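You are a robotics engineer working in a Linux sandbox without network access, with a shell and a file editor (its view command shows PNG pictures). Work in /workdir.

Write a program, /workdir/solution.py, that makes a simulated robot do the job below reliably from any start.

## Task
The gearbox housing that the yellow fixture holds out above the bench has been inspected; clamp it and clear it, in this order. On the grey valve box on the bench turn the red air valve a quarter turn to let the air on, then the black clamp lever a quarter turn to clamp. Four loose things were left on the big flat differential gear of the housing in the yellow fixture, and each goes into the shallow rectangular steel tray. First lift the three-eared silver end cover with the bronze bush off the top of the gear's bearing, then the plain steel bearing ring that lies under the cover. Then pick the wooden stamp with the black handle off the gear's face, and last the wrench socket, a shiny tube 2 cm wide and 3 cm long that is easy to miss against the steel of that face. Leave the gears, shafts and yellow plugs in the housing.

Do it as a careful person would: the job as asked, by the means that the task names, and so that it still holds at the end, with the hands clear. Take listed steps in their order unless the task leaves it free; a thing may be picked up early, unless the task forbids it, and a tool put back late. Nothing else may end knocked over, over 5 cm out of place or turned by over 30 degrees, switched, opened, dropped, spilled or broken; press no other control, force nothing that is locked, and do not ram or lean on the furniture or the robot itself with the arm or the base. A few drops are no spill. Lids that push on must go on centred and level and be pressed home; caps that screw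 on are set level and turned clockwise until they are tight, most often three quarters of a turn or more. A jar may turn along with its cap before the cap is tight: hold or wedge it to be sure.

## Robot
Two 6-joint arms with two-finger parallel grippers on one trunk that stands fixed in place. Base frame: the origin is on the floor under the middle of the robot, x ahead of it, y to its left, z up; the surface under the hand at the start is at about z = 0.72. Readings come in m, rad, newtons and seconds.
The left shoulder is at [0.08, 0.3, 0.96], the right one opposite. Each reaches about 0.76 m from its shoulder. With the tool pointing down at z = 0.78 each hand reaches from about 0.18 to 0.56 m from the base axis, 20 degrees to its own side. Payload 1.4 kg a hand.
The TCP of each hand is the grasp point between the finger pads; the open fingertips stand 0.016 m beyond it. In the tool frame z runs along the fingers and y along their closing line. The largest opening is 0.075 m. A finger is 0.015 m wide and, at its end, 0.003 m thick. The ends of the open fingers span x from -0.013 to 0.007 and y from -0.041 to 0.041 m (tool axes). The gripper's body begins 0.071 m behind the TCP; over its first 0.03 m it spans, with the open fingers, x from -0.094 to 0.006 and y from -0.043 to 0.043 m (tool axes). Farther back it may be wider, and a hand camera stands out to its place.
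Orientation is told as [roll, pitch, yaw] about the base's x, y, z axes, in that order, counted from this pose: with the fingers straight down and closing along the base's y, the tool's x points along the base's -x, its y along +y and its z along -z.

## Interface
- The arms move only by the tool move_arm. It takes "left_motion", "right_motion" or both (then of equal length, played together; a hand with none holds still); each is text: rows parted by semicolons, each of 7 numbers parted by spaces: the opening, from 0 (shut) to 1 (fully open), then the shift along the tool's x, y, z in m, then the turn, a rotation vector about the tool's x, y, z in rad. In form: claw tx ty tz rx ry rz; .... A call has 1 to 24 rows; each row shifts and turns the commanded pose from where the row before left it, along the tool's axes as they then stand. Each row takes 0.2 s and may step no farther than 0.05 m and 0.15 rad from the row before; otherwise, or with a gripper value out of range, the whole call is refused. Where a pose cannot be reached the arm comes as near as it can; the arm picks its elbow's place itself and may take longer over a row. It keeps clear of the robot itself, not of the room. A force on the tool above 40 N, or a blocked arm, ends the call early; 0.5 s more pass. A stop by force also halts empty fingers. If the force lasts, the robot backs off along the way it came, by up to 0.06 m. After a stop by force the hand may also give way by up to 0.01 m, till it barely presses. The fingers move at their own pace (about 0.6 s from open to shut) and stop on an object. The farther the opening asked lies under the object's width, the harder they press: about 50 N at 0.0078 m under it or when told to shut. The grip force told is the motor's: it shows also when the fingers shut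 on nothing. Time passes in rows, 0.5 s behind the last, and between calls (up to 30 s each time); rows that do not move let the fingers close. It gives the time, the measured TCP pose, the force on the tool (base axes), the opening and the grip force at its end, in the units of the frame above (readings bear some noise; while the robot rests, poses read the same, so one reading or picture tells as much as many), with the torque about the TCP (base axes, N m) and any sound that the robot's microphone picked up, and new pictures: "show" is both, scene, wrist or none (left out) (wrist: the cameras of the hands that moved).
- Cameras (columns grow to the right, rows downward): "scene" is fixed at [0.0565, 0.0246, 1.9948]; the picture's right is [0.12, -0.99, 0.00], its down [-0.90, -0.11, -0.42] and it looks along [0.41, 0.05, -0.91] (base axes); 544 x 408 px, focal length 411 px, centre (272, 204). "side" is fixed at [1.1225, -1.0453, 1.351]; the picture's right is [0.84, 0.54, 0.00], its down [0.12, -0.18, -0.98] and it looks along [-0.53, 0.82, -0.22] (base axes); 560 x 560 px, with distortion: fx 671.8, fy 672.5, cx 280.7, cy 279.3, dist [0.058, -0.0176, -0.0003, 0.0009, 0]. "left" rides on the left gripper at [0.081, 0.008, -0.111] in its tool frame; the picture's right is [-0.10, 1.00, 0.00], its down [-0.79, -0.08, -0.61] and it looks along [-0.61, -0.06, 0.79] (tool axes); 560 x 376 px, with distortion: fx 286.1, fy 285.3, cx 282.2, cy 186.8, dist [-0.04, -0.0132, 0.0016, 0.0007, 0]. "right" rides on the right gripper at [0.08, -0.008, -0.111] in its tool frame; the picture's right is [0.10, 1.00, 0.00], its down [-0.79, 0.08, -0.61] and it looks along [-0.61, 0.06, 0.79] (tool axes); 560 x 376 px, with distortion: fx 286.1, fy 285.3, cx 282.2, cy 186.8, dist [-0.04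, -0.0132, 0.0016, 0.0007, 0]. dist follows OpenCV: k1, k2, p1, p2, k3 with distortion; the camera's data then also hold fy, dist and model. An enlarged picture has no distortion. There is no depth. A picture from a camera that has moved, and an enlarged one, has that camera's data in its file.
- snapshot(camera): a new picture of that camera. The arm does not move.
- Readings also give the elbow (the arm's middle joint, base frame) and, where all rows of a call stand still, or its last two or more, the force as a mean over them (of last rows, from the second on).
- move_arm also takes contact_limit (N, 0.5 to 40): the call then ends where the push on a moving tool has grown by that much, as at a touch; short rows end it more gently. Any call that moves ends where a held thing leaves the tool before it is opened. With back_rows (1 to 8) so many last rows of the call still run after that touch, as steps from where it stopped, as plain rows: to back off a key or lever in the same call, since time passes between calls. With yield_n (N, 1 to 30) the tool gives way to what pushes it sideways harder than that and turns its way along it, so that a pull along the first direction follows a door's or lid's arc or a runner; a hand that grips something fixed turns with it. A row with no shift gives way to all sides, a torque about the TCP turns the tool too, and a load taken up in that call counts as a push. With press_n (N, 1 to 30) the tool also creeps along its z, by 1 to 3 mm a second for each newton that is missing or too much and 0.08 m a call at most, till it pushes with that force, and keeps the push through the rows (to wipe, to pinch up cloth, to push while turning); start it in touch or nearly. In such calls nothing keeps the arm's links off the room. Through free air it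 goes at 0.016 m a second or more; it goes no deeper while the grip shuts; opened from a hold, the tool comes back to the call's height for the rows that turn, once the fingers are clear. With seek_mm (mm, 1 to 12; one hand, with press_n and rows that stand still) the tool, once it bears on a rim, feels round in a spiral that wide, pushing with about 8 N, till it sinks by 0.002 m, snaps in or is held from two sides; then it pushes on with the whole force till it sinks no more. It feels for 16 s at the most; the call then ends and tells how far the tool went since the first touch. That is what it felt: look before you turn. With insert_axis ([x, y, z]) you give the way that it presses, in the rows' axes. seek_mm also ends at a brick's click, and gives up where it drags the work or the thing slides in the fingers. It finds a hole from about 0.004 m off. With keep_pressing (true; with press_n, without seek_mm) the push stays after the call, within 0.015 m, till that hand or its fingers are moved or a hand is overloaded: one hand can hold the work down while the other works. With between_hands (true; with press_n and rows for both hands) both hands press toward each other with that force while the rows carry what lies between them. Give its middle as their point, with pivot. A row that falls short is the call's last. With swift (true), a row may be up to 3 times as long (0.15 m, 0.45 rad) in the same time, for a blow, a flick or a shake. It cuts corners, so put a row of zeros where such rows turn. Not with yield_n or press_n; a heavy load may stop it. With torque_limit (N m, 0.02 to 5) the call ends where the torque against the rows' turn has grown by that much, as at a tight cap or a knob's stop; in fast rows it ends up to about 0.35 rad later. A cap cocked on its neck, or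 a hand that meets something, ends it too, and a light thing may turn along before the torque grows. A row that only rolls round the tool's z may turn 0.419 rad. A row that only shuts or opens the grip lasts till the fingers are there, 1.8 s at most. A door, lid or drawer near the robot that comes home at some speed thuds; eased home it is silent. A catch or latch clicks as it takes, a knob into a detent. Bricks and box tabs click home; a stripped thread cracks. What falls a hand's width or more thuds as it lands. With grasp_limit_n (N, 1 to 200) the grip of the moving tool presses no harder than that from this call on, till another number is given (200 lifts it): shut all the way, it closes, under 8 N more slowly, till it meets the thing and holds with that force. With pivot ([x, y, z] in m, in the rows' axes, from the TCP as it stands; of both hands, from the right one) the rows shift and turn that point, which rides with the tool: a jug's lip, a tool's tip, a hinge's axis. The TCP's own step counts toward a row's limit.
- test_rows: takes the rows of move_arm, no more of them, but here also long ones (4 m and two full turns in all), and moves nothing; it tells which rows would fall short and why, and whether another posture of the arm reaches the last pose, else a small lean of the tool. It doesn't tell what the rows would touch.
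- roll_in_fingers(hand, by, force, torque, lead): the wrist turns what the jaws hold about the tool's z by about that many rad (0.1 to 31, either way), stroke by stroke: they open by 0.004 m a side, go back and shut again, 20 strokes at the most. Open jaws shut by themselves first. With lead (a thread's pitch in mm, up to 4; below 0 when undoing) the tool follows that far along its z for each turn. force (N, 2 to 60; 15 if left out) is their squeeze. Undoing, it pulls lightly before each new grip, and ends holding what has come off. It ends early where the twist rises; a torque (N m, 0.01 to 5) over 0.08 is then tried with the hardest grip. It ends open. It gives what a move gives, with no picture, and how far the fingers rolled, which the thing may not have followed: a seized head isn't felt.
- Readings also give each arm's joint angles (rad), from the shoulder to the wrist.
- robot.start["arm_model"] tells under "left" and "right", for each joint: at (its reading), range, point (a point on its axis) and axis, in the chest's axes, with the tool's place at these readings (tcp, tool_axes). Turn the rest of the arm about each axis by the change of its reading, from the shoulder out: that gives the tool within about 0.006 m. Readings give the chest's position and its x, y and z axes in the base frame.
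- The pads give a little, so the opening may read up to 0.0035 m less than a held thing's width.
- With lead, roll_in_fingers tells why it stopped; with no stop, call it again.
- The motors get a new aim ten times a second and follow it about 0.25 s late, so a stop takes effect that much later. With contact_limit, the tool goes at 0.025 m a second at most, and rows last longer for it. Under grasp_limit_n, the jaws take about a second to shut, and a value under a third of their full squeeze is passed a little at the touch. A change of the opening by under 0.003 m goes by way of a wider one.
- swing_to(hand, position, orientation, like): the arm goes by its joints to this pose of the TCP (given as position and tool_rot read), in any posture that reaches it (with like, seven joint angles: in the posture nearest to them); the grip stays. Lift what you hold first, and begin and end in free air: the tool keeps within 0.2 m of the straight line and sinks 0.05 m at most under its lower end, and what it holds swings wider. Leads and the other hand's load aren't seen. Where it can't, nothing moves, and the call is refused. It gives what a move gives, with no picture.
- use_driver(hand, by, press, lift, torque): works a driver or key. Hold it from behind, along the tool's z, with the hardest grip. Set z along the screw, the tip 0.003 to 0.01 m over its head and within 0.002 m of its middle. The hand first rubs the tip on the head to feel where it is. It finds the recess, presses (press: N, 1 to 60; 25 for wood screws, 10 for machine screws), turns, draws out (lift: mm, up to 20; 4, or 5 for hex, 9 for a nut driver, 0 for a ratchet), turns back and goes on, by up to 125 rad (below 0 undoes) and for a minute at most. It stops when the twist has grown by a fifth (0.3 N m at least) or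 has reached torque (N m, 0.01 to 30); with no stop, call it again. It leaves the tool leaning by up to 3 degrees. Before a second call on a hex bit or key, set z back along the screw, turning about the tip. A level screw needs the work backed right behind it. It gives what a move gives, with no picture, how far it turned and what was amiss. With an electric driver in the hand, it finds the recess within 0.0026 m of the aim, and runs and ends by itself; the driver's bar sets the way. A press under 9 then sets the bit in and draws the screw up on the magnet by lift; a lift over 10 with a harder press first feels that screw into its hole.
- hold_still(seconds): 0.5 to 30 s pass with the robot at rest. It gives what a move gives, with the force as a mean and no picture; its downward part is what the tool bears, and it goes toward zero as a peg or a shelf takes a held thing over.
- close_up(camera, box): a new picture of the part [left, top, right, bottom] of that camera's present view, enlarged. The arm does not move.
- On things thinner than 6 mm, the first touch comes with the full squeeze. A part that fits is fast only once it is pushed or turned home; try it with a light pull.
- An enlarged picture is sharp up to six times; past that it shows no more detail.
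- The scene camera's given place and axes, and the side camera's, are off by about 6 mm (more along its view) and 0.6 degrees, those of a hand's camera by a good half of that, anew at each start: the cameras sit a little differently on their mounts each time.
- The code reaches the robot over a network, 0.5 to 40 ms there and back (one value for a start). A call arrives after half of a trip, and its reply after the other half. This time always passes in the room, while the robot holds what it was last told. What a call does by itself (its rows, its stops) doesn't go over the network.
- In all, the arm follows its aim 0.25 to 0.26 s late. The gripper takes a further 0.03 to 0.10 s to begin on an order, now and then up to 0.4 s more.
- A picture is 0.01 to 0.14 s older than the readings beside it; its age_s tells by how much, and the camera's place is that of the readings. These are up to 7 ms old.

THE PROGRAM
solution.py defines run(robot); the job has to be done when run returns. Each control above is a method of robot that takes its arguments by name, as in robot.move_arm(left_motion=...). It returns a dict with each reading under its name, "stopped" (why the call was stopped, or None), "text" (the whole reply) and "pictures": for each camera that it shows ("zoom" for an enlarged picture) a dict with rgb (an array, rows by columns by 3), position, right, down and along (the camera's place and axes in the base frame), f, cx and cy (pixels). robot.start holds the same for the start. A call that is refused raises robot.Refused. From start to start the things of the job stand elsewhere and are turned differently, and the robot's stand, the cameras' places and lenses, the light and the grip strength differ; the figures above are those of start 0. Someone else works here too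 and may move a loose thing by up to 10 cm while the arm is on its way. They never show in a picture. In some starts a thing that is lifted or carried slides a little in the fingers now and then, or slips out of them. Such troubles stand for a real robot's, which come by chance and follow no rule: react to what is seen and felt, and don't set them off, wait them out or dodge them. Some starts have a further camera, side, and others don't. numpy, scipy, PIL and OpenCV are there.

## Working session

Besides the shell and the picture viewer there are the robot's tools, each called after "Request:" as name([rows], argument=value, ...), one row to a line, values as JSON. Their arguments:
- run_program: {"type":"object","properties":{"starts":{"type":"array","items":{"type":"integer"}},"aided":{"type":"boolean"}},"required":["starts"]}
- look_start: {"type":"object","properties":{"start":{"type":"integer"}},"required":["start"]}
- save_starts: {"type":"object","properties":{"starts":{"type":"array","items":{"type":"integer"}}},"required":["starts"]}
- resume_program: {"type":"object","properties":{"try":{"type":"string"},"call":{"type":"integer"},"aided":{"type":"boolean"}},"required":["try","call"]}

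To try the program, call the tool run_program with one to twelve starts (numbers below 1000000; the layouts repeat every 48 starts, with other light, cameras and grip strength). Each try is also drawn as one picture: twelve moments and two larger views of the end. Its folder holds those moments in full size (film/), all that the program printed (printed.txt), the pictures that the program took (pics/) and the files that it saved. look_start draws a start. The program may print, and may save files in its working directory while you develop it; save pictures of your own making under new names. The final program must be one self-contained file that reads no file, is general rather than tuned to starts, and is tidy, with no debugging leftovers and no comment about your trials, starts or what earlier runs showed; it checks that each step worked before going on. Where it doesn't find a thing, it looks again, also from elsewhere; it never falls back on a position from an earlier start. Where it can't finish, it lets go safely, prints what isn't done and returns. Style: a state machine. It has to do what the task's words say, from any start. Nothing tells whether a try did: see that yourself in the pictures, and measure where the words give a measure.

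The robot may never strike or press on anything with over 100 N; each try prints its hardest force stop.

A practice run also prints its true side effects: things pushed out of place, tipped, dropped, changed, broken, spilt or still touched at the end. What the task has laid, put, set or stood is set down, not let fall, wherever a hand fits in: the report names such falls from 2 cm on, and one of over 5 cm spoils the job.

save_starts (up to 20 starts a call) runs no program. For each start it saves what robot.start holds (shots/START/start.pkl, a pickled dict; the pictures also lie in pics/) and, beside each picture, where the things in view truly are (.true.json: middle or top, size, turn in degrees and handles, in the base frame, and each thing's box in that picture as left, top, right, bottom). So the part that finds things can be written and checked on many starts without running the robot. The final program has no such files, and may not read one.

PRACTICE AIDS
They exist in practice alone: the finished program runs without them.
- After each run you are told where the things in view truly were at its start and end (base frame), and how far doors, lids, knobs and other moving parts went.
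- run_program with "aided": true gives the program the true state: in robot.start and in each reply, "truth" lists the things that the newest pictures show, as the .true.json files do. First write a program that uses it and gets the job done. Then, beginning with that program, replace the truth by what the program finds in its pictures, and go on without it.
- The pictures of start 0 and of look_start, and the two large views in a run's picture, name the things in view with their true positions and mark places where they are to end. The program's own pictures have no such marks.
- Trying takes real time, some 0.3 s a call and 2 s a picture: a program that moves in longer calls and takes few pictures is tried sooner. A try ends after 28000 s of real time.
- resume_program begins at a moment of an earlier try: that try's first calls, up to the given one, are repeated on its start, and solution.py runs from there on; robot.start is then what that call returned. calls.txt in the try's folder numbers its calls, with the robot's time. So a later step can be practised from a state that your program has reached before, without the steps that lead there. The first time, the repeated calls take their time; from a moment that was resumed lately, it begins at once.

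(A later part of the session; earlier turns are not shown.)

View /tmp/v/a.png

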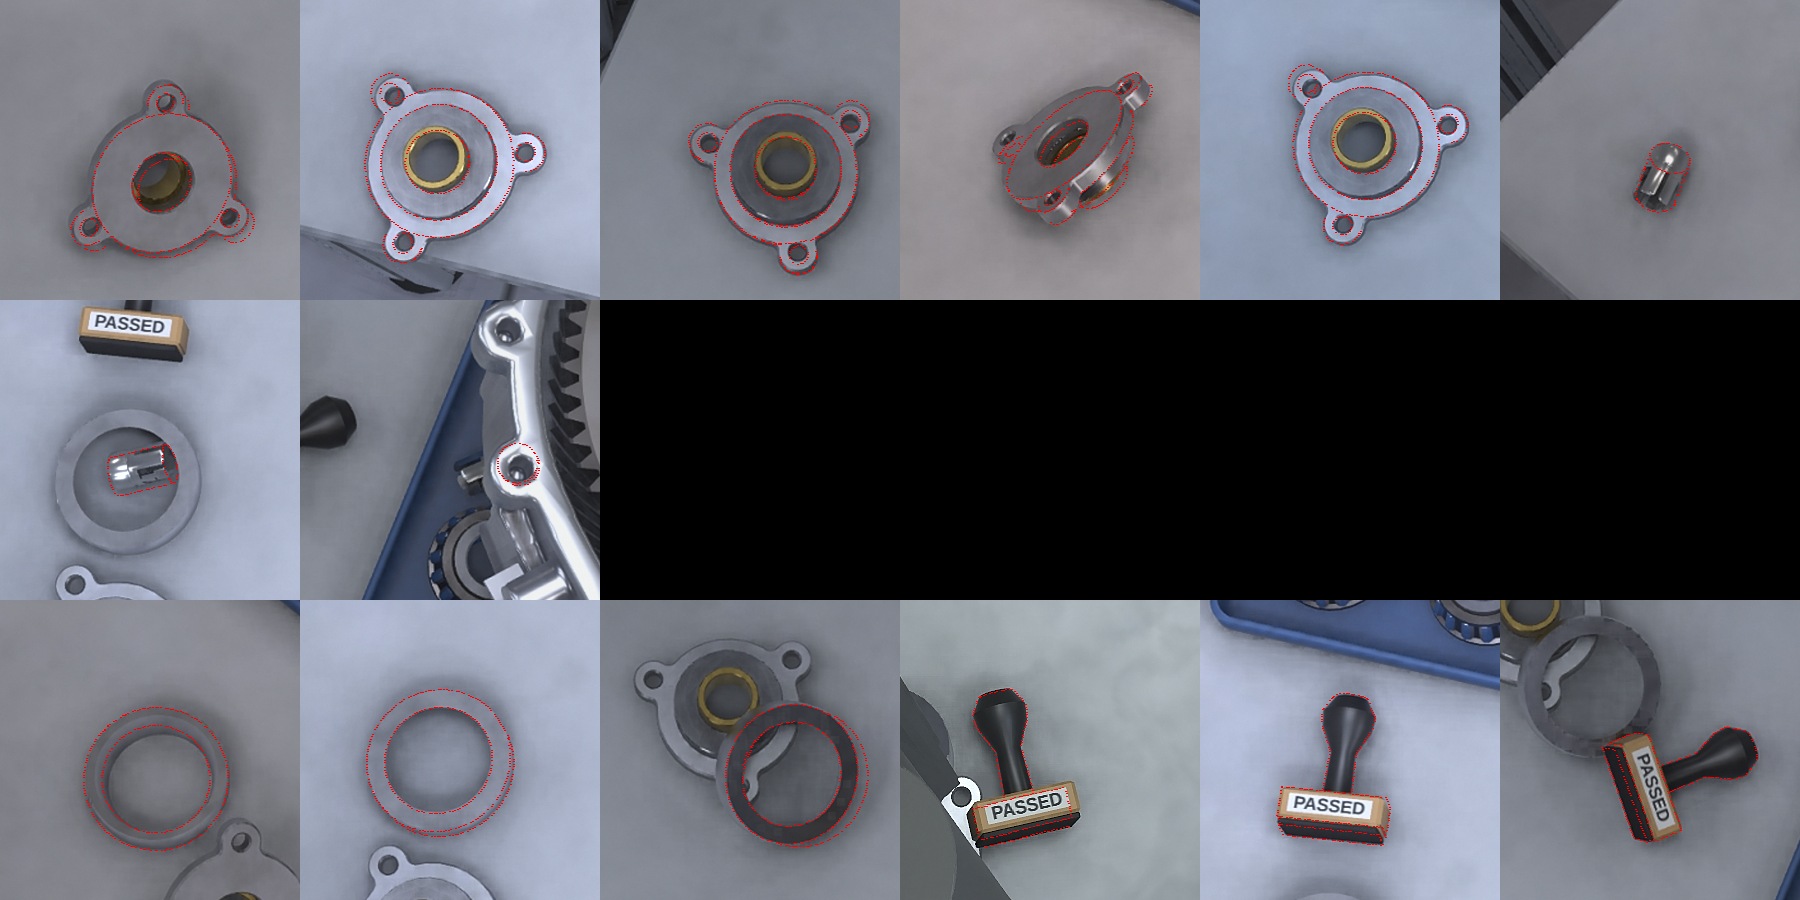

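```bash
cd /workdir; ls; wc -l src/*; cat mk.sh; cat src/10_geometry* src/20_shapes*
```

```text
__pycache__
dev
exp
mk.sh
pics
runs
shots
solution.py
src
start0
  198 src/10_geometry.py
   60 src/20_shapes.py
  224 src/30_vision.py
  238 src/40_arm.py
  463 src/50_job.py
 1183 total
#!/bin/sh
cd /workdir
if [ "$1" = final ]; then cat src/*.py > solution.py; else cat src/*.py dev/debug.py > solution.py; fi
python -m py_compile solution.py && wc -l solution.py
import collections
import copy
import itertools
import math
import re
from typing import NamedTuple

import cv2
import numpy as np
from scipy.spatial.transform import Rotation

UP = np.array([0.0, 0.0, 1.0])
TOOL_DOWN = np.diag([-1.0, 1.0, -1.0])
WRIST = np.array([-0.045, 0.0, -0.24])  # in the tool's axes


# ---------------------------------------------------------------- geometry

def rot(vector):
    return cv2.Rodrigues(np.asarray(vector, float))[0]


def rotvec(matrix):
    return Rotation.from_matrix(matrix).as_rotvec()


def level(angle):
    """The level unit vector at a heading in degrees."""
    return np.array([math.cos(math.radians(angle)), math.sin(math.radians(angle)), 0.0])


def bearing(vector):
    return math.degrees(math.atan2(vector[1], vector[0]))


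def wrap(angle):
    return (angle + 180.0) % 360.0 - 180.0


def spin(angle):
    return rot(UP * math.radians(angle))


def attitude(heading, dip, roll=0.0):
    """Tool axes with the fingers along a heading, dipping below the horizon, and the jaws rolled from level."""
    return Rotation.from_euler('ZXY', [heading, roll, dip - 90.0], degrees=True).as_matrix() @ TOOL_DOWN


def angles_of(axes):
    """The heading, dip and roll of tool axes."""
    heading, roll, pitch = Rotation.from_matrix(axes @ TOOL_DOWN).as_euler('ZXY', degrees=True)
    return heading, pitch + 90.0, roll


def squared(axes):
    """The rotation nearest to rounded axes."""
    u, _, vt = np.linalg.svd(axes)
    return u @ vt


class Pose(NamedTuple):
    at: np.ndarray
    axes: np.ndarray

    def point(self, local):
        return self.at + self.axes @ local

    def outward(self, local):
        return Pose(self.point(local.at), self.axes @ local.axes)

    def inward(self, other):
        return Pose((other.at - self.at) @ self.axes, self.axes.T @ other.axes)

    def moved(self, back=0.0, up=0.0):
        """Drawn back level, away from where the fingers point, and raised."""
        return Pose(self.at - level(angles_of(self.axes)[0]) * back + UP * up, self.axes)

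    def backed(self, distance):
        """Drawn back along the fingers."""
        return Pose(self.at - self.axes[:, 2] * distance, self.axes)

    def tipped(self, angle):
        """With the fingers turned up about the wrist."""
        turn = rot([0.0, -math.radians(angle), 0.0])
        return self.outward(Pose(WRIST - turn @ WRIST, turn))

    def swung(self, centre, angle):
        return Pose(centre + spin(angle) @ (self.at - centre), spin(angle) @ self.axes)


def sample_line(line, spacing):
    """Evenly spaced points of a polyline, each with a second point a little farther on."""
    run = np.r_[0, np.cumsum(np.linalg.norm(np.diff(line, axis=0), axis=1))]
    count = max(1, round(run[-1] / spacing))
    steps = (np.arange(count)[:, None] + 0.5) * run[-1] / count + [0.0, 3e-4]
    return np.stack([np.interp(steps, run, line[:, k]) for k in range(3)], -1)


class Solid:
    """An upright prism or cone, in millimetres: a rectangle grown by a radius that may taper from foot to top.

    `seen` names the edges that show in pictures: foot, top, sides."""

    def __init__(self, z, radius=0.0, half=(0, 0), at=(0, 0), seen='fts', tint=None, filled=True, turn=0,
                 arc=(0, 360), bore=0.0):
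        self.z, self.radius, self.bore, self.half, self.at = (np.broadcast_to(pair, 2) / 1000.0
                                                              for pair in (z, radius, bore, half, at))
        self.seen, self.tint, self.filled, self.axes = seen, tint, filled, spin(turn)[:2, :2]
        self.middle = np.r_[self.at, self.z.mean()]
        angles = np.radians(np.linspace(*arc, 73) + 0.01)
        rays = np.stack([np.cos(angles), np.sin(angles)], 1)
        self.loops = [np.c_[(np.sign(rays) * self.half + size * rays) @ self.axes.T + self.at, np.full(73, height)]
                      for sizes in (self.radius, self.bore)[:1 + self.bore.any()]
                      for size, height in zip(sizes, self.z)]

    def edges(self, eye, spacing):
        foot, top = self.loops[:2]
        shown = [line for line, key in zip(self.loops, 'ftft') if key in self.seen]
        if 's' in self.seen:
            sight, middle = foot + top - 2 * eye, self.middle - eye
            spread = sight @ np.cross(middle, UP) / (sight @ middle)
            shown += [np.array([foot[i], top[i]]) for i in (spread.argmin(), spread.argmax())]
        return np.concatenate([sample_line(line, spacing) for line in shown])

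    def distance(self, points):
        flat = np.abs((points[..., :2] - self.at) @ self.axes) - self.half
        x, y, z = flat[..., 0], flat[..., 1], points[..., 2]
        out = np.hypot(np.maximum(x, 0), np.maximum(y, 0)) + np.minimum(np.maximum(x, y), 0)
        across = out - np.interp(z, self.z, self.radius)
        if self.bore.any():
            across = np.maximum(across, np.interp(z, self.z, self.bore) - out)
        along = np.maximum(self.z[0] - z, z - self.z[1])
        return np.where(along > 0, np.hypot(np.maximum(across, 0), along), np.maximum(across, along))


class Wire:
    """An edge through given points, in millimetres."""
    seen, tint, filled, middle = True, None, False, np.zeros(3)

    def __init__(self, points):
        self.points = np.array(points) / 1000.0

    def edges(self, eye, spacing):
        return sample_line(self.points, spacing)


class Thing:
    """A shape in some place: `at` is the origin of its solids, `turn` a heading in degrees or the shape's axes."""

    def __init__(self, shape, at, turn=0.0):
        self.shape, self.at = shape, np.array(at, float)
        self.axes = turn if np.ndim(turn) else spin(turn)
        self.yaw = bearing(self.axes[:, 0])

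    def world(self, local):
        return self.at + np.asarray(local, float) @ self.axes.T

    def local(self, points):
        return (points - self.at) @ self.axes

    def hull(self):
        return self.world(np.concatenate([line for solid in self.shape for line in solid.loops]))

    def foot(self):
        """The point below its middle at the height of its lowest point."""
        low, high = self.hull().min(0), self.hull().max(0)
        return np.r_[(low + high)[:2] / 2, low[2]]

    def radius(self):
        return np.linalg.norm((self.hull() - self.foot())[:, :2], axis=1).max()

    def shifted(self, shift):
        return Thing(self.shape, self.at + shift, self.axes)

    def swung(self, centre, angle):
        return Thing(self.shape, *Pose(self.at, self.axes).swung(centre, angle))

    def distance(self, points):
        local = self.local(points)
        return np.min([s.distance(local) for s in self.shape if s.filled] + [np.ones(local.shape[:-1])], axis=0)

    def hides(self, points, eye):
        sight = (eye - points) / np.linalg.norm(eye - points, axis=1, keepdims=True)
        rays = self.local(points[:, None] + sight[:, None] * np.geomspace(0.002, 0.13, 20)[:, None])
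        hidden = np.zeros(len(points), bool)
        for solid in self.shape:
            if solid.filled:
                near = np.abs(rays[..., 2] - solid.middle[2]) < np.ptp(solid.z) / 2
                hidden[np.nonzero(near)[0][solid.distance(rays[near]) < -0.0003]] = True
        return hidden

    def sketch(self, view, pixels):
        """Pairs of neighbouring points on the edges, with the tint and a spot inside the solid that each is on."""
        spacing = pixels * np.linalg.norm(self.at - view.eye) / view.f
        parts = [(solid, solid.edges(self.local(view.eye), spacing)) for solid in self.shape if solid.seen]
        return (self.world(np.concatenate([pairs for _, pairs in parts])),
                np.array([solid.tint for solid, pairs in parts for _ in pairs]),
                self.world(np.concatenate([0.6 * pairs[:, 0] + 0.4 * solid.middle for solid, pairs in parts])))


# ---------------------------------------------------------------- shapes, in millimetres

def mark(z, radius=0.0, half=(0, 0), at=(0, 0), **more):
    """An outline that shows in pictures and takes no room."""
    return Solid(z, radius, half, at, seen='t', filled=False, **more)


BENCH_Z = 0.72
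FACE_Z = 1.161
BOX_HEIGHT = 0.055
SEAT = 0.040

GEAR = [Solid((-30, 0), 92, seen='t'), mark(0, 82), Solid((-1, 9), (65, 62), seen='t'), mark(9, 55),
        Solid((17, 20), 35.5, seen='fs'), Solid((20, 36), (35.5, 31), seen='ts'), Solid((9, 40), 27, seen='s')]
BOLTS = [(78, 106), (4, 115), (-46, 105), (-93, 68), (-113, -32), (-92, -74), (-41, -122), (3, -158)]
HOUSING = ([Solid((-200, -2), 111, seen=''), Solid((-20, -2), 15, (12, 0), (-117, 9), seen='', turn=-4),
            mark(-2, 104, arc=(90, 215)), mark(-2, 7, at=(-130, 9)), mark(-2, 15, at=(-129, 9), arc=(85, 265)),
            Solid((-200, -2), 1, (110, 45), (10, -120), seen='', turn=-42),
            Solid((-30, 30), 31, at=(55, -114), seen=''), Solid((-30, 26), 31, at=(131, 12), seen='')]
           + [mark(-2, 4.5, at=bolt) for bolt in BOLTS]
           + [mark(-2, 9.5, at=bolt, arc=bearing(bolt) + np.array([-80, 80])) for bolt in BOLTS]
           + [Solid((-30, -2), 3, at=bolt, seen='') for bolt in BOLTS])
BULGES = ([solid for solid in HOUSING if solid.filled]
          + [Solid((-200, -2), radius, at=at, seen='')
             for radius, at in (*zip((11, 11, 10, 11, 16, 13, 16, 16), BOLTS), (113, (0, 0)), (42, (-73, 33)),
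                                (15, (-130, 9)), (15, (-117, 8)))])
RING = [Solid((0, 16), 34.3, bore=(31, 25.7))]
EARS = {angle: 41 * level(angle)[:2] for angle in (0, 120, 240)}
COVER = ([Solid((0, 9), 35, bore=14.7), Solid((9, 20), 27), Solid((20, 31), 14.7, tint='tan')]
         + [Solid((0, 9), 9, at=at, seen='ft', arc=(angle - 100, angle + 100)) for angle, at in EARS.items()]
         + [mark(z, 4.5, at=at) for at in EARS.values() for z in (0, 9)])
STAMP = [Solid((0, 3.5), 0, (24, 12), seen='f'), Solid((3.5, 18), 1, (24, 12), tint='tan'),
         Solid((18, 41), (7, 6.2), seen='s', tint='black'), Solid((41, 54), (6.2, 12.3), seen='s', tint='black'),
         Solid((54, 60), (12.3, 13), seen='s'), Solid((60, 68), (13, 8.3), seen='ts')]
SOCKET = [Solid((0, 28), 9.5)]
TRAY = [Solid((0, 25), 12, (73, 93), filled=False, seen='t'), mark(2, 6, (73, 93))]
VALVE_BOX = [Solid((-55, 0), 3, (66, 121), (25, -90)), mark(0, 0, (7.5, 40), (-31.5, -20)),
             mark(0, 0, (7.5, 45), (-31.5, -150)), Solid((-41, -11), 0, (0, 75), (-45.5, -90), filled=False)]


def lever(tint):
    return [Solid((0, 22), 10.5, seen='fs', tint=tint), Solid((14, 32), 2, (33.5, 3.5), (26, 0), tint=tint)]


FINGER_EDGES = [[(4.4, 41.2, 16.3), (4.4, 45, -8.7), (4.4, 61, -46.7)], [(4.4, 37.3, 13.3), (4.4, 42, -54.5)],
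                [(1.4, 38.5, 17.3), (-1.6, 38, 16.5), (-7.6, 38, 14.3), (-19.6, 38.5, 2.3), (-32.8, 39, -12.7),
                 (-48, 40.4, -29)], [(4.4, 45, -61.2), (4.4, 60, -60.9)]]
OPEN_FINGERS = [Wire(np.array(edge) * [1, side, 1]) for edge in FINGER_EDGES for side in (1, -1)]
FINGER_SECTIONS = [(15, -8, 3.5), (8, -14, 4.5), (0, -21, 6), (-9, -29, 7.5), (-20, -39, 12), (-32, -50, 17),
                   (-46, -62, 23.5), (-60, -70, 23.5)]  # place along the finger, upper edge, thickness
FULL_OPENING = 0.075
FINGERTIP = np.array([0.0065, 0.0, 0.016])  # its lower corner
BLACK_PIVOT = np.array([0.0, -0.125, 0.0])
TRAY_FLOOR = 0.004
TRAY_WALLS = [Solid((0, 25), 1, half, at, seen='') for side in (1, -1)
              for half, at in (((2, 104), (82 * side, 0)), ((84, 2), (0, 102 * side)))]
TRUNK = Thing([Solid((820, 905), 10, (125, 420), (50, 0), seen='')]
              + [Solid((905, 1010), 60, at=(70, 300 * side), seen='') for side in (1, -1)], np.zeros(3))
```

```bash
cd /workdir; cat src/30_vision*
```

```text
# ---------------------------------------------------------------- pictures and model fitting

class View:
    """A picture without distortion, and the pinhole camera that took it."""

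    def __init__(self, picture):
        self.eye = np.array(picture['position'], float)
        self.axes = squared(np.stack([picture[k] for k in ('right', 'down', 'along')], 1))
        self.f = float(picture['f'])
        self.centre = np.array([picture['cx'], picture['cy']]) - 0.5
        self.rgb = np.ascontiguousarray(picture['rgb'])
        self.size = np.array(self.rgb.shape[1::-1])
        if picture.get('dist') is not None:
            ideal = np.array([[self.f, 0, self.centre[0]], [0, self.f, self.centre[1]], [0, 0, 1]])
            real = ideal.copy()
            real[1, 1] = picture.get('fy', self.f)
            maps = cv2.initUndistortRectifyMap(real, np.array(picture['dist'], float), None, ideal,
                                               tuple(self.size), cv2.CV_32FC1)
            self.rgb = cv2.remap(self.rgb, *maps, cv2.INTER_CUBIC, borderMode=cv2.BORDER_REPLICATE)
        self.tone = np.log(self.rgb.astype(np.float32) + 15)
        self.tone -= np.median(self.tone - self.tone.mean(2, keepdims=True), axis=(0, 1)) + np.median(self.tone)
        self.maps = {}

    def placed(self, pose):
        view = copy.copy(self)
        view.eye, view.axes = pose
        return view

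    def pixels(self, points):
        local = (points - self.eye) @ self.axes
        return self.centre + self.f * local[..., :2] / np.maximum(local[..., 2:], 1e-3)

    def on_plane(self, pixels, z):
        rays = np.concatenate([(pixels - self.centre) / self.f, np.ones_like(pixels[..., :1])], -1) @ self.axes.T
        return self.eye + rays * (z - self.eye[2]) / rays[..., 2:]

    def shows(self, points, border=2):
        pixels = self.pixels(points)
        return ((pixels > border) & (pixels < self.size - 1 - border)).all(-1)

    def covered(self, balls):
        """The pixels that show balls, each given by its centre and radius."""
        mask = np.zeros(self.size[::-1], np.uint8)
        for centre, radius in balls:
            size = self.f * radius / max((centre - self.eye) @ self.axes[:, 2], radius)
            cv2.circle(mask, [int(value) for value in self.pixels(centre)], int(size), 1, -1)
        return mask > 0

    def edge_map(self, blur):
        """Edge strength, evened out over the picture, as a vector at twice the edge's angle."""
        if blur not in self.maps:
            tone = cv2.GaussianBlur(self.tone, (0, 0), 1.0)
            du, dv = cv2.Sobel(tone, -1, 1, 0) / 8, cv2.Sobel(tone, -1, 0, 1) / 8
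            power = (du * du + dv * dv).mean(2)
            scale = cv2.GaussianBlur(power, (0, 0), 2.5) + 0.5 * power + 0.012 ** 2
            field = np.dstack([(dv * dv - du * du).mean(2) / scale, (-2 * du * dv).mean(2) / scale])
            self.maps[blur] = cv2.GaussianBlur(field, (0, 0), blur) if blur else field
        return self.maps[blur]

    def tint_map(self, tint):
        """From 0 to 1: how much each pixel has that colour."""
        if tint not in self.maps:
            red, green, blue = cv2.split(cv2.GaussianBlur(self.tone, (0, 0), 0.7))
            self.maps[tint] = {
                'tan': np.exp(-((red - green - 0.19) / 0.12) ** 2 - ((green - blue - 0.42) / 0.24) ** 2),
                'red': np.clip((red - green - np.abs(green - blue) - 0.15) / 0.3, 0, 1),
                'black': np.clip((-np.maximum(red, blue) - 0.15) / 0.5, 0, 1)}[tint]
        return self.maps[tint]


class Sketch:
    """What a view would show of some things, to be scored for many trial moves of them at once."""

    def __init__(self, view, things, others=(), border=4, most=600):
        pairs, tints, spots = map(np.concatenate, zip(*(thing.sketch(view, 2.5) for thing in things)))
        free = view.shows(pairs[:, 0], border)
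        for thing in (*things, *others):
            free[free] = ~thing.hides(pairs[free, 0], view.eye)
        _, apart = np.unique(view.pixels(pairs[free, 0]) // 3 @ [1, 10000], return_index=True)
        kept = np.nonzero(free)[0][np.sort(apart)][::len(apart) // most + 1]
        self.view, self.pairs = view, pairs[kept]
        self.spots = {tint: spots[kept][tints[kept] == tint] for tint in sorted(set(tints[kept]) - {None})}

    def scores(self, turns, shifts, blur=0):
        """Edge and tint scores when the things' points p go to turn @ p + shift."""
        view = self.view
        matrices = np.float32(view.axes.T @ turns)
        offsets = np.float32((shifts - view.eye) @ view.axes)[..., None]

        def project(points):
            local = matrices @ np.float32(points.T) + offsets
            scale = np.float32(view.f) / np.maximum(local[:, 2], 1e-3)
            return local[:, 0] * scale + np.float32(view.centre[0]), local[:, 1] * scale + np.float32(view.centre[1])

        if not len(self.pairs):
            return np.zeros((2, len(turns)))
        (u, v), (du, dv) = project(self.pairs[:, 0]), project(self.pairs[:, 1])
        du, dv = du - u, dv - v
        field = cv2.remap(view.edge_map(blur), u, v, cv2.INTER_LINEAR)
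        edges = (field[..., 0] * (du * du - dv * dv) + field[..., 1] * 2 * du * dv) / (du * du + dv * dv + 1e-9)
        tints = [cv2.remap(view.tint_map(tint), *project(spots), cv2.INTER_LINEAR).mean(1)
                 for tint, spots in self.spots.items()]
        return np.array([edges.mean(1), np.mean(tints, axis=0) if tints else np.zeros(len(turns))])

    def information(self, pivot):
        """How firmly the edges pin down a shift and a turn about the pivot: an inverse covariance."""
        points = self.pairs[:, 0]
        pixels = self.view.pixels(points)
        across = (self.view.pixels(self.pairs[:, 1]) - pixels)[:, ::-1] * [1, -1]
        across /= np.linalg.norm(across, axis=1, keepdims=True) + 1e-9
        moves = [*np.eye(3), *(np.cross(axis, points - pivot) for axis in np.eye(3))]
        slopes = np.array([((self.view.pixels(points + 1e-5 * move) - pixels) * across).sum(1) for move in moves]) * 1e5
        return 5 * slopes @ slopes.T / len(points)


class Fit:
    """The rigid move of sketched things that their view bears out best, found by differential evolution.

    The move is a shift (m) and a turn (rad) about the pivot; the columns of `spread` span the likely moves."""

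    def __init__(self, sketch, pivot, spread, samples=2000, pull=0.02, allowed=None):
        self.sketch, self.pivot, self.spread = sketch, np.array(pivot, float), np.array(spread, float)
        self.pull, self.allowed, self.free = pull, allowed, self.spread.any(axis=0)
        random = np.random.default_rng(0)
        pool = random.uniform(-1, 1, (samples, 6))
        if allowed:
            pool = pool[allowed(self.pivot + pool @ self.spread[:3].T)]
        merits = np.concatenate([self.merits(part, 2.5) for part in np.array_split(pool, samples // 500 + 1)])
        size = 120 if samples > 1000 else 50
        pool = pool[np.argsort(-merits)[:size]]
        for blur, rounds, leaders in ((2.5, 12, size // 2), (1.2, 12, size // 4), (0, 22, size // 10)):
            merits = self.merits(pool, blur)
            for _ in range(rounds):
                leader = pool[random.choice(np.argsort(-merits)[:leaders], size)]
                stride = random.uniform(0.2, 0.9, (size, 1))
                near = np.argsort(np.linalg.norm((leader[:, None] - pool) * self.free, axis=2), axis=1)
                a, b = pool[near[np.arange(size), random.integers(0, size // 4, (2, size))]]
                trials = leader + stride * (a - b) + random.normal(0, 0.004 * (blur + 0.3), (size, 6))
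                trials = np.clip(trials, -1.5, 1.5)
                gains = self.merits(trials, blur)
                better = gains > merits
                pool[better], merits[better] = trials[better], gains[better]
        best = pool[merits.argmax()][None]
        self.move = self.spread @ best[0]
        (self.turn,), (self.shift,) = self.moves(best)
        self.edges, self.tint = sketch.scores(*self.moves(best))[:, 0]

    def moves(self, trials):
        turns = Rotation.from_rotvec(trials @ self.spread[3:].T).as_matrix()
        return turns, self.pivot - turns @ self.pivot + trials @ self.spread[:3].T

    def merits(self, trials, blur):
        edges, tints = self.sketch.scores(*self.moves(trials), blur)
        merits = edges + (0.05 + 0.1 * blur) * tints - self.pull * trials ** 2 @ self.free
        if self.allowed:
            merits -= ~self.allowed(self.pivot + trials @ self.spread[:3].T)
        return merits

    def carried(self, thing):
        return Thing(thing.shape, self.turn @ thing.at + self.shift, self.turn @ thing.axes)

    def undone(self, pose):
        """A camera's or hand's pose, moved the other way, so that the things may stay where they are."""
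        return Pose(self.shift, self.turn).inward(pose)


def seek(view, things, reach, swing=0.0, others=(), samples=2000, allowed=None, rise=0.0, tilt=0.0):
    """The things, moved together to fit a view, and the fit.

    They slide by up to reach and rise (m), and turn by up to swing and tilt (degrees)."""
    spread = np.r_[np.broadcast_to(reach, 2), rise, np.radians([tilt, tilt, swing])]
    for border, most in ((-999, 150), (4, 600)):
        fit = Fit(Sketch(view, things, others, border, most), things[0].at, np.diag(spread), samples, 0.005, allowed)
        things = [fit.carried(thing) for thing in things]
        spread, samples = np.minimum(spread, np.repeat([0.004, 0.08], 3)), 500
    return things, fit


def recognise(view, shape, spot):
    """The shape as it lies, any way up, near a spot on a surface, and how well that fits the view."""
    steps = np.arange(-0.036, 0.037, 0.003)
    shifts = np.array([(x, y, 0.0) for x in steps for y in steps])
    turns, guesses = np.broadcast_to(np.eye(3), (len(shifts), 3, 3)), []
    twists = (0, 40, 80) if shape is COVER else (0, 90) if shape is STAMP else (0,)
    for angles in itertools.product(range(0, 360, 24), range(0, 181, 30), twists):
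        thing = Thing(shape, spot, Rotation.from_euler('ZYZ', angles, degrees=True).as_matrix())
        thing = thing.shifted(spot - thing.foot())
        merits = [1, 0.15] @ Sketch(view, [thing], most=150).scores(turns, shifts, 3.5)
        guesses.append((merits.max(), thing.shifted(shifts[merits.argmax()])))
    found = []
    for _, thing in sorted(guesses, key=lambda guess: -guess[0])[:10]:
        (thing,), _ = seek(view, [thing], 0.012, 20, samples=1000, tilt=20)
        sight = thing.at - view.eye
        thing = thing.shifted(sight * (spot - thing.foot())[2] / sight[2])
        (thing,), fit = seek(view, [thing], 0.003, 5, samples=500, tilt=5)
        found.append((thing, fit.edges))
    return max(found, key=lambda pair: pair[1])


def blobs(view, tint, z):
    """Where the patches of a tint lie, if they are at height z; the largest first."""
    _, _, stats, middles = cv2.connectedComponentsWithStats(np.uint8(view.tint_map(tint) > 0.5))
    areas = stats[1:, cv2.CC_STAT_AREA]
    return [view.on_plane(middles[1 + k], z) for k in np.argsort(-areas)[:8] if areas[k] >= 8]


def odd_spot(view, gear, others):
    """Where a small upright thing breaks the circles of the gear's turned face, and how clearly."""
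    radii = np.arange(0.057, 0.0895, 0.001)
    face = (gear.at + np.array([level(angle) for angle in np.arange(0, 360, 0.75)])[:, None] * radii[:, None]
            + UP * np.interp(radii, [0.062, 0.065], [0.0095, 0.0005])[:, None])
    tone = cv2.remap(cv2.GaussianBlur(view.tone, (0, 0), 0.8), np.float32(view.pixels(face)), None, cv2.INTER_LINEAR)
    steps = np.abs(2 * tone - np.roll(tone, 2, 0) - np.roll(tone, -2, 0)).mean(2)
    steps = np.clip(steps / np.maximum(np.median(steps, axis=0), np.median(steps) + 1e-4) - 2, 0, 4)
    face = face.reshape(-1, 3)
    hidden = np.any([thing.hides(face, view.eye) for thing in (gear, *others)], axis=0)
    steps[cv2.dilate(np.uint8(hidden).reshape(steps.shape), np.ones((9, 7))) > 0] = 0
    slopes, grid = (view.eye - face) / (view.eye - face)[:, 2:], np.arange(-0.1005, 0.101, 0.001)
    votes = [np.histogram2d(*(face - gear.at + slopes * (z - face[:, 2:])).T[:2], grid, weights=steps.ravel())[0]
             for z in gear.at[2] + np.linspace(0.004, 0.024, 5)]
    votes = cv2.GaussianBlur(np.mean(votes, axis=0), (0, 0), 5)
    return gear.at + np.r_[grid[list(np.unravel_index(votes.argmax(), votes.shape))] + 0.0005, 0], votes.max()
```

```bash
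cd /workdir; cat src/40_arm*
```

```text
# ---------------------------------------------------------------- the arms

class Trouble(Exception):
    """A step did not work out."""


class Chain:
    """The joints of one arm, to tell beforehand which poses it reaches."""

    def __init__(self, start, side):
        model = start['arm_model'][side]
        chest, origin = np.array(start['chest axes'], float).T, np.array(start['chest position'], float)
        self.free = [k for k, (low, high) in enumerate(model['range']) if high > low]
        self.at = np.array(model['at'])[self.free]
        self.low, self.high = np.array(model['range'])[self.free].T + [[0.04], [-0.04]]
        self.high[3] = min(self.high[3], 1.25)  # bent farther, the gripper can meet the wrist
        self.points = np.array(model['point'])[self.free] @ chest.T + origin
        self.axes = np.array(model['axis'])[self.free] @ chest.T
        self.tool = Pose(chest @ model['tcp'] + origin, squared(chest @ np.array(model['tool_axes']).T))
        self.shoulder = self.points[1]

    def forward(self, angles):
        """The tool's pose and its Jacobian."""
        turn, shift, points, axes = np.eye(3), np.zeros(3), [], []
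        for point, axis, change in zip(self.points, self.axes, angles - self.at):
            points.append(turn @ point + shift)
            axes.append(turn @ axis)
            joint = rot(axis * change)
            turn, shift = turn @ joint, turn @ (point - joint @ point) + shift
        tool = Pose(turn @ self.tool.at + shift, turn @ self.tool.axes)
        return tool, np.vstack([np.cross(axes, tool.at - np.array(points)).T, np.transpose(axes)])

    def solve(self, pose, bend, slack=0.0):
        """The nearest joint readings with the elbow's at `bend` or more, and whether they give the pose."""
        angles, low, scale = self.at, np.r_[self.low[:2], bend, self.low[3:]], np.repeat([1, 0.2], 3)
        for _ in range(25):
            tool, jacobian = self.forward(angles + slack)
            miss = np.r_[pose.at - tool.at, cv2.Rodrigues(pose.axes @ tool.axes.T)[0].ravel()] * scale
            if np.linalg.norm(miss) < 5e-4:
                return angles, True
            jacobian *= scale[:, None]
            step = jacobian.T @ np.linalg.solve(jacobian @ jacobian.T + 1e-5 * np.eye(6), miss)
            angles = np.clip(angles + step / max(1, np.abs(step).max() / 0.4), low, self.high)
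        return angles, False


class Belief:
    """A Kalman filter for how a hand truly stands at one site.

    It holds how far each joint is off its reading, and how far the site is off where the scene camera puts it."""
    SPREAD = np.r_[np.radians([0.8, 0.8, 1.0, 4.0, 1.5, 1.2]), 0.007, 0.007, 0.005]
    DRIFT = np.r_[np.radians([0.07, 0.07, 0.1, 0.3, 0.25, 0.25]), 0.0005, 0.0005, 0.0005]

    def __init__(self):
        self.error, self.doubt, self.angles = np.zeros(9), np.diag(self.SPREAD ** 2), None

    def drift(self, angles):
        if self.angles is not None:
            self.doubt += np.diag(self.DRIFT ** 2) * (1 + 6 * np.linalg.norm(angles - self.angles))
        self.angles = angles

    def learn(self, jacobian, move, information):
        expected = jacobian @ self.doubt @ jacobian.T
        gain = self.doubt @ jacobian.T @ np.linalg.inv(expected)
        self.error += gain @ move
        self.doubt -= gain @ (expected - np.linalg.inv(np.linalg.inv(expected) + information)) @ gain.T


class Hand:
    """One arm. Its poses are true ones: the readings plus an error that the hand's camera measures."""

    def __init__(self, robot, side):
        self.robot, self.side, self.reply = robot, side, robot.start
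        self.outward = 1 if side == 'left' else -1
        self.chain = Chain(robot.start, side)
        self.command = self.reading()
        self.claw, self.laden = 1.0, False
        self.site, self.beliefs = None, collections.defaultdict(Belief)
        self.camera = View(robot.start['pictures'][side])
        self.mount = self.find_mount(self.camera)

    def find_mount(self, view):
        """Where the camera sits on the hand, from its picture of the open fingers."""
        view = view.placed(self.reading().inward(Pose(view.eye, view.axes)))
        fit = Fit(Sketch(view, [Thing(OPEN_FINGERS, np.zeros(3))]), view.eye, 0.013 * np.eye(6), 3000)
        return fit.undone(Pose(view.eye, view.axes)) if fit.edges > 0.35 else Pose(view.eye, view.axes)

    def reading(self):
        turn = Rotation.from_euler('xyz', self.reply[self.side + '_tool_rot']).as_matrix()
        return Pose(np.array(self.reply[self.side + '_position'], float), turn @ TOOL_DOWN)

    def angles(self):
        return np.array(self.reply[self.side + '_joint angles'])[self.chain.free]

    def error_at(self, angles):
        """The tool's true pose at some joint readings, in the axes of the pose that is read there."""
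        error = self.beliefs[self.site].error
        true = self.chain.forward(angles + error[:6])[0]
        return self.chain.forward(angles)[0].inward(Pose(true.at + error[6:], true.axes))

    def pose(self):
        return self.reading().outward(self.error_at(self.angles()))

    def solve(self, pose):
        error = self.beliefs[self.site].error
        return self.chain.solve(Pose(pose.at - error[6:], pose.axes), 0.52, error[:6])

    def as_read(self, pose):
        return pose.outward(self.error_at(self.solve(pose)[0]).inward(Pose(np.zeros(3), np.eye(3))))

    def width(self):
        return self.reply[self.side + '_grip_width']

    def lag(self):
        return np.linalg.norm(self.command.at - self.reading().at)

    def reaches(self, *poses):
        return all(self.solve(pose)[1] for pose in poses)

    def within_reach(self, command):
        """A commanded pose, with the fingers as much flatter as keeps the elbow from straightening."""
        poses = [Pose(command.at, command.axes @ rot([0, -tilt, 0])) for tilt in np.arange(0, 0.35, 0.01)]
        return next((pose for pose in poses if self.chain.solve(pose, 0.48)[1]), command)

    def heading_to(self, point):
        return bearing(point - self.chain.shoulder)

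    def steepest(self, at, heading, dips):
        """The pose at a point with the first of the dips that the arm can take."""
        poses = [Pose(at, attitude(heading, dip)) for dip in dips]
        return next((pose for pose in poses if self.reaches(pose)), poses[-1])

    def send(self, rows, **options):
        """Play rows. Gives how many of them ran, since a row that is out of reach ends the call."""
        text = '; '.join(' '.join('%.5f' % value for value in (self.claw, *row)) for row in rows)
        self.reply = self.robot.move_arm(**{self.side + '_motion': text}, **options)
        stopped, short = self.reply['stopped'], re.search(r'out of reach.*?row (\d+)', self.reply['text'])
        for row in rows:
            self.command = self.command.outward(Pose(row[:3], rot(row[3:])))
        sagging = self.laden and self.lag() < 0.06
        if stopped or short:
            self.command = self.reading()
        if stopped and not (sagging and 'blocked' in stopped):
            raise Trouble('the %s arm %s' % (self.side, stopped))
        return int(short[1]) if short else len(rows)

    def steps(self, goals, pace):
        """Poses on straight lines from the commanded one through the goals, starting and ending gently."""
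        knots = [self.command, *goals]
        turns = [rotvec(a.axes.T @ b.axes) for a, b in zip(knots, goals)]
        run = np.cumsum([0] + [max(np.linalg.norm(b.at - a.at), np.linalg.norm(turn) / 3, 1e-6)
                               for a, b, turn in zip(knots, goals, turns)])
        count = math.ceil(run[-1] / pace) + 1
        strides = np.minimum(np.minimum(np.arange(count), np.arange(count)[::-1]) + 1, 2)
        places = np.interp(np.cumsum(strides) / strides.sum() * run[-1], run, np.arange(len(knots)))
        return [Pose(knots[k].at + (place - k) * (knots[k + 1].at - knots[k].at),
                     knots[k].axes @ rot((place - k) * turns[k]))
                for place, k in zip(places, np.minimum(places.astype(int), len(turns) - 1))]

    def follow(self, goals, pace, lead=0.03, **options):
        """Go through the goals, leading the command by what the soft joints now trail it, up to lead (m)."""
        reading = self.reading()
        lag = np.r_[self.command.at - reading.at, rotvec(self.command.axes @ reading.axes.T)]
        lag *= min(1.0, lead / (np.linalg.norm(lag[:3]) + 1e-9))
        poses = self.steps([self.within_reach(Pose(goal.at + lag[:3], rot(lag[3:]) @ goal.axes))
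                            for goal in map(self.as_read, goals)], pace)
        for _ in range(8):
            rows = [before.inward(pose) for before, pose in zip([self.command, *poses], poses[:24])]
            poses = poses[self.send([np.r_[row.at, rotvec(row.axes)] for row in rows], **options):]
            if not poses:
                return
            poses = self.steps(poses[1:] or poses, pace)
        raise Trouble('the way is beyond the reach of the %s arm' % self.side)

    def travel(self, *goals, **options):
        self.follow(goals, 0.02 if self.laden else 0.035, **options)

    def creep(self, *goals, **options):
        self.follow(goals, 0.008, **options)

    def aim(self, point):
        """Bring the TCP in line with a point by the wrist alone, whose joints stick the least."""
        for _ in range(4):
            angles = self.chain.solve(self.command, 0.3)[0]
            tool, jacobian = self.chain.forward(angles)
            turn = np.linalg.lstsq(jacobian[:3, 3:5], point - self.pose().at, rcond=None)[0]
            size = np.linalg.norm(jacobian[:3, 3:5] @ turn)
            if size < 0.002:
                return
            angles = angles + np.r_[0, 0, 0, turn * min(1.0, 0.008 / size), 0]
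            row = tool.inward(self.chain.forward(angles)[0])
            self.send([np.r_[row.at, rotvec(row.axes)], np.zeros(6)])

    def open_to(self, width, **options):
        self.claw = min(width / FULL_OPENING, 1.0)
        self.send(np.zeros((3, 6)), **options)

    def look(self):
        self.reply = self.robot.hold_still(seconds=0.5)
        picture = self.robot.snapshot(camera=self.side)['pictures'][self.side]
        return View(picture).placed(self.pose().outward(self.mount))

    def register(self, things, others=()):
        """Look at known things, which others may hide, and learn the hand's error from them. Gives the view."""
        view, belief = self.look(), self.beliefs[self.site]
        first = belief.angles is None
        belief.drift(self.angles())
        jacobian = np.c_[self.chain.forward(self.angles())[1], np.eye(6, 3)]
        spread = 2.5 * np.linalg.cholesky(jacobian @ belief.doubt @ jacobian.T)
        start = pose = self.pose()
        for share, samples, border, most in ((1, 30000, -50, 200) if first else (1, 4000, -5, 200), (0.3, 1000, 4, 600)):
            sketch = Sketch(view.placed(pose.outward(self.mount)), things, others, border, most)
            fit = Fit(sketch, pose.at, share * spread, samples, 0.02 * share)
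            pose = fit.undone(pose)
        if fit.edges < (0.24 if first else 0.2):
            del self.beliefs[self.site]
            raise Trouble('the %s hand does not recognise what is before it' % self.side)
        belief.learn(jacobian, np.r_[pose.at - start.at, rotvec(pose.axes @ start.axes.T)], sketch.information(pose.at))
        return view.placed(self.pose().outward(self.mount))

    def outline(self, opening):
        """Balls (centres in the tool's axes, radii) that stand for the fingers, the body and the camera."""
        balls = [(x, side * (opening * 500 + y), z, 1.5)
                 for z, upper, thick in FINGER_SECTIONS for side in (1, -1)
                 for x, y in ((5, 1.5), (5, thick - 1.5), (upper / 2, thick - 1.5), (upper + 1.5, 1.5))]
        balls += [(x, y, z, 6) for x in (0, -45, -88) for y in (-50, -25, 0, 25, 50) for z in (-72, -100)]
        balls += [(-40, 0, z, 40) for z in (-140, -180, -220)]
        balls += [(x, 8 * self.outward, -115, radius) for x, radius in ((20, 9), (38, 9), (56, 9), (81, 13))]
        balls = np.array(balls) / 1000.0
        return balls[:, :3], balls[:, 3]

    def clearance(self, at, axes, opening, obstacles):
        """The least gap between the hand and the obstacles, for one tool position or many."""
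        centres, radii = self.outline(opening)
        points = np.asarray(at)[..., None, :] + centres @ axes.T
        return np.min([(thing.distance(points) - radii).min(-1) for thing in obstacles], axis=0)
```

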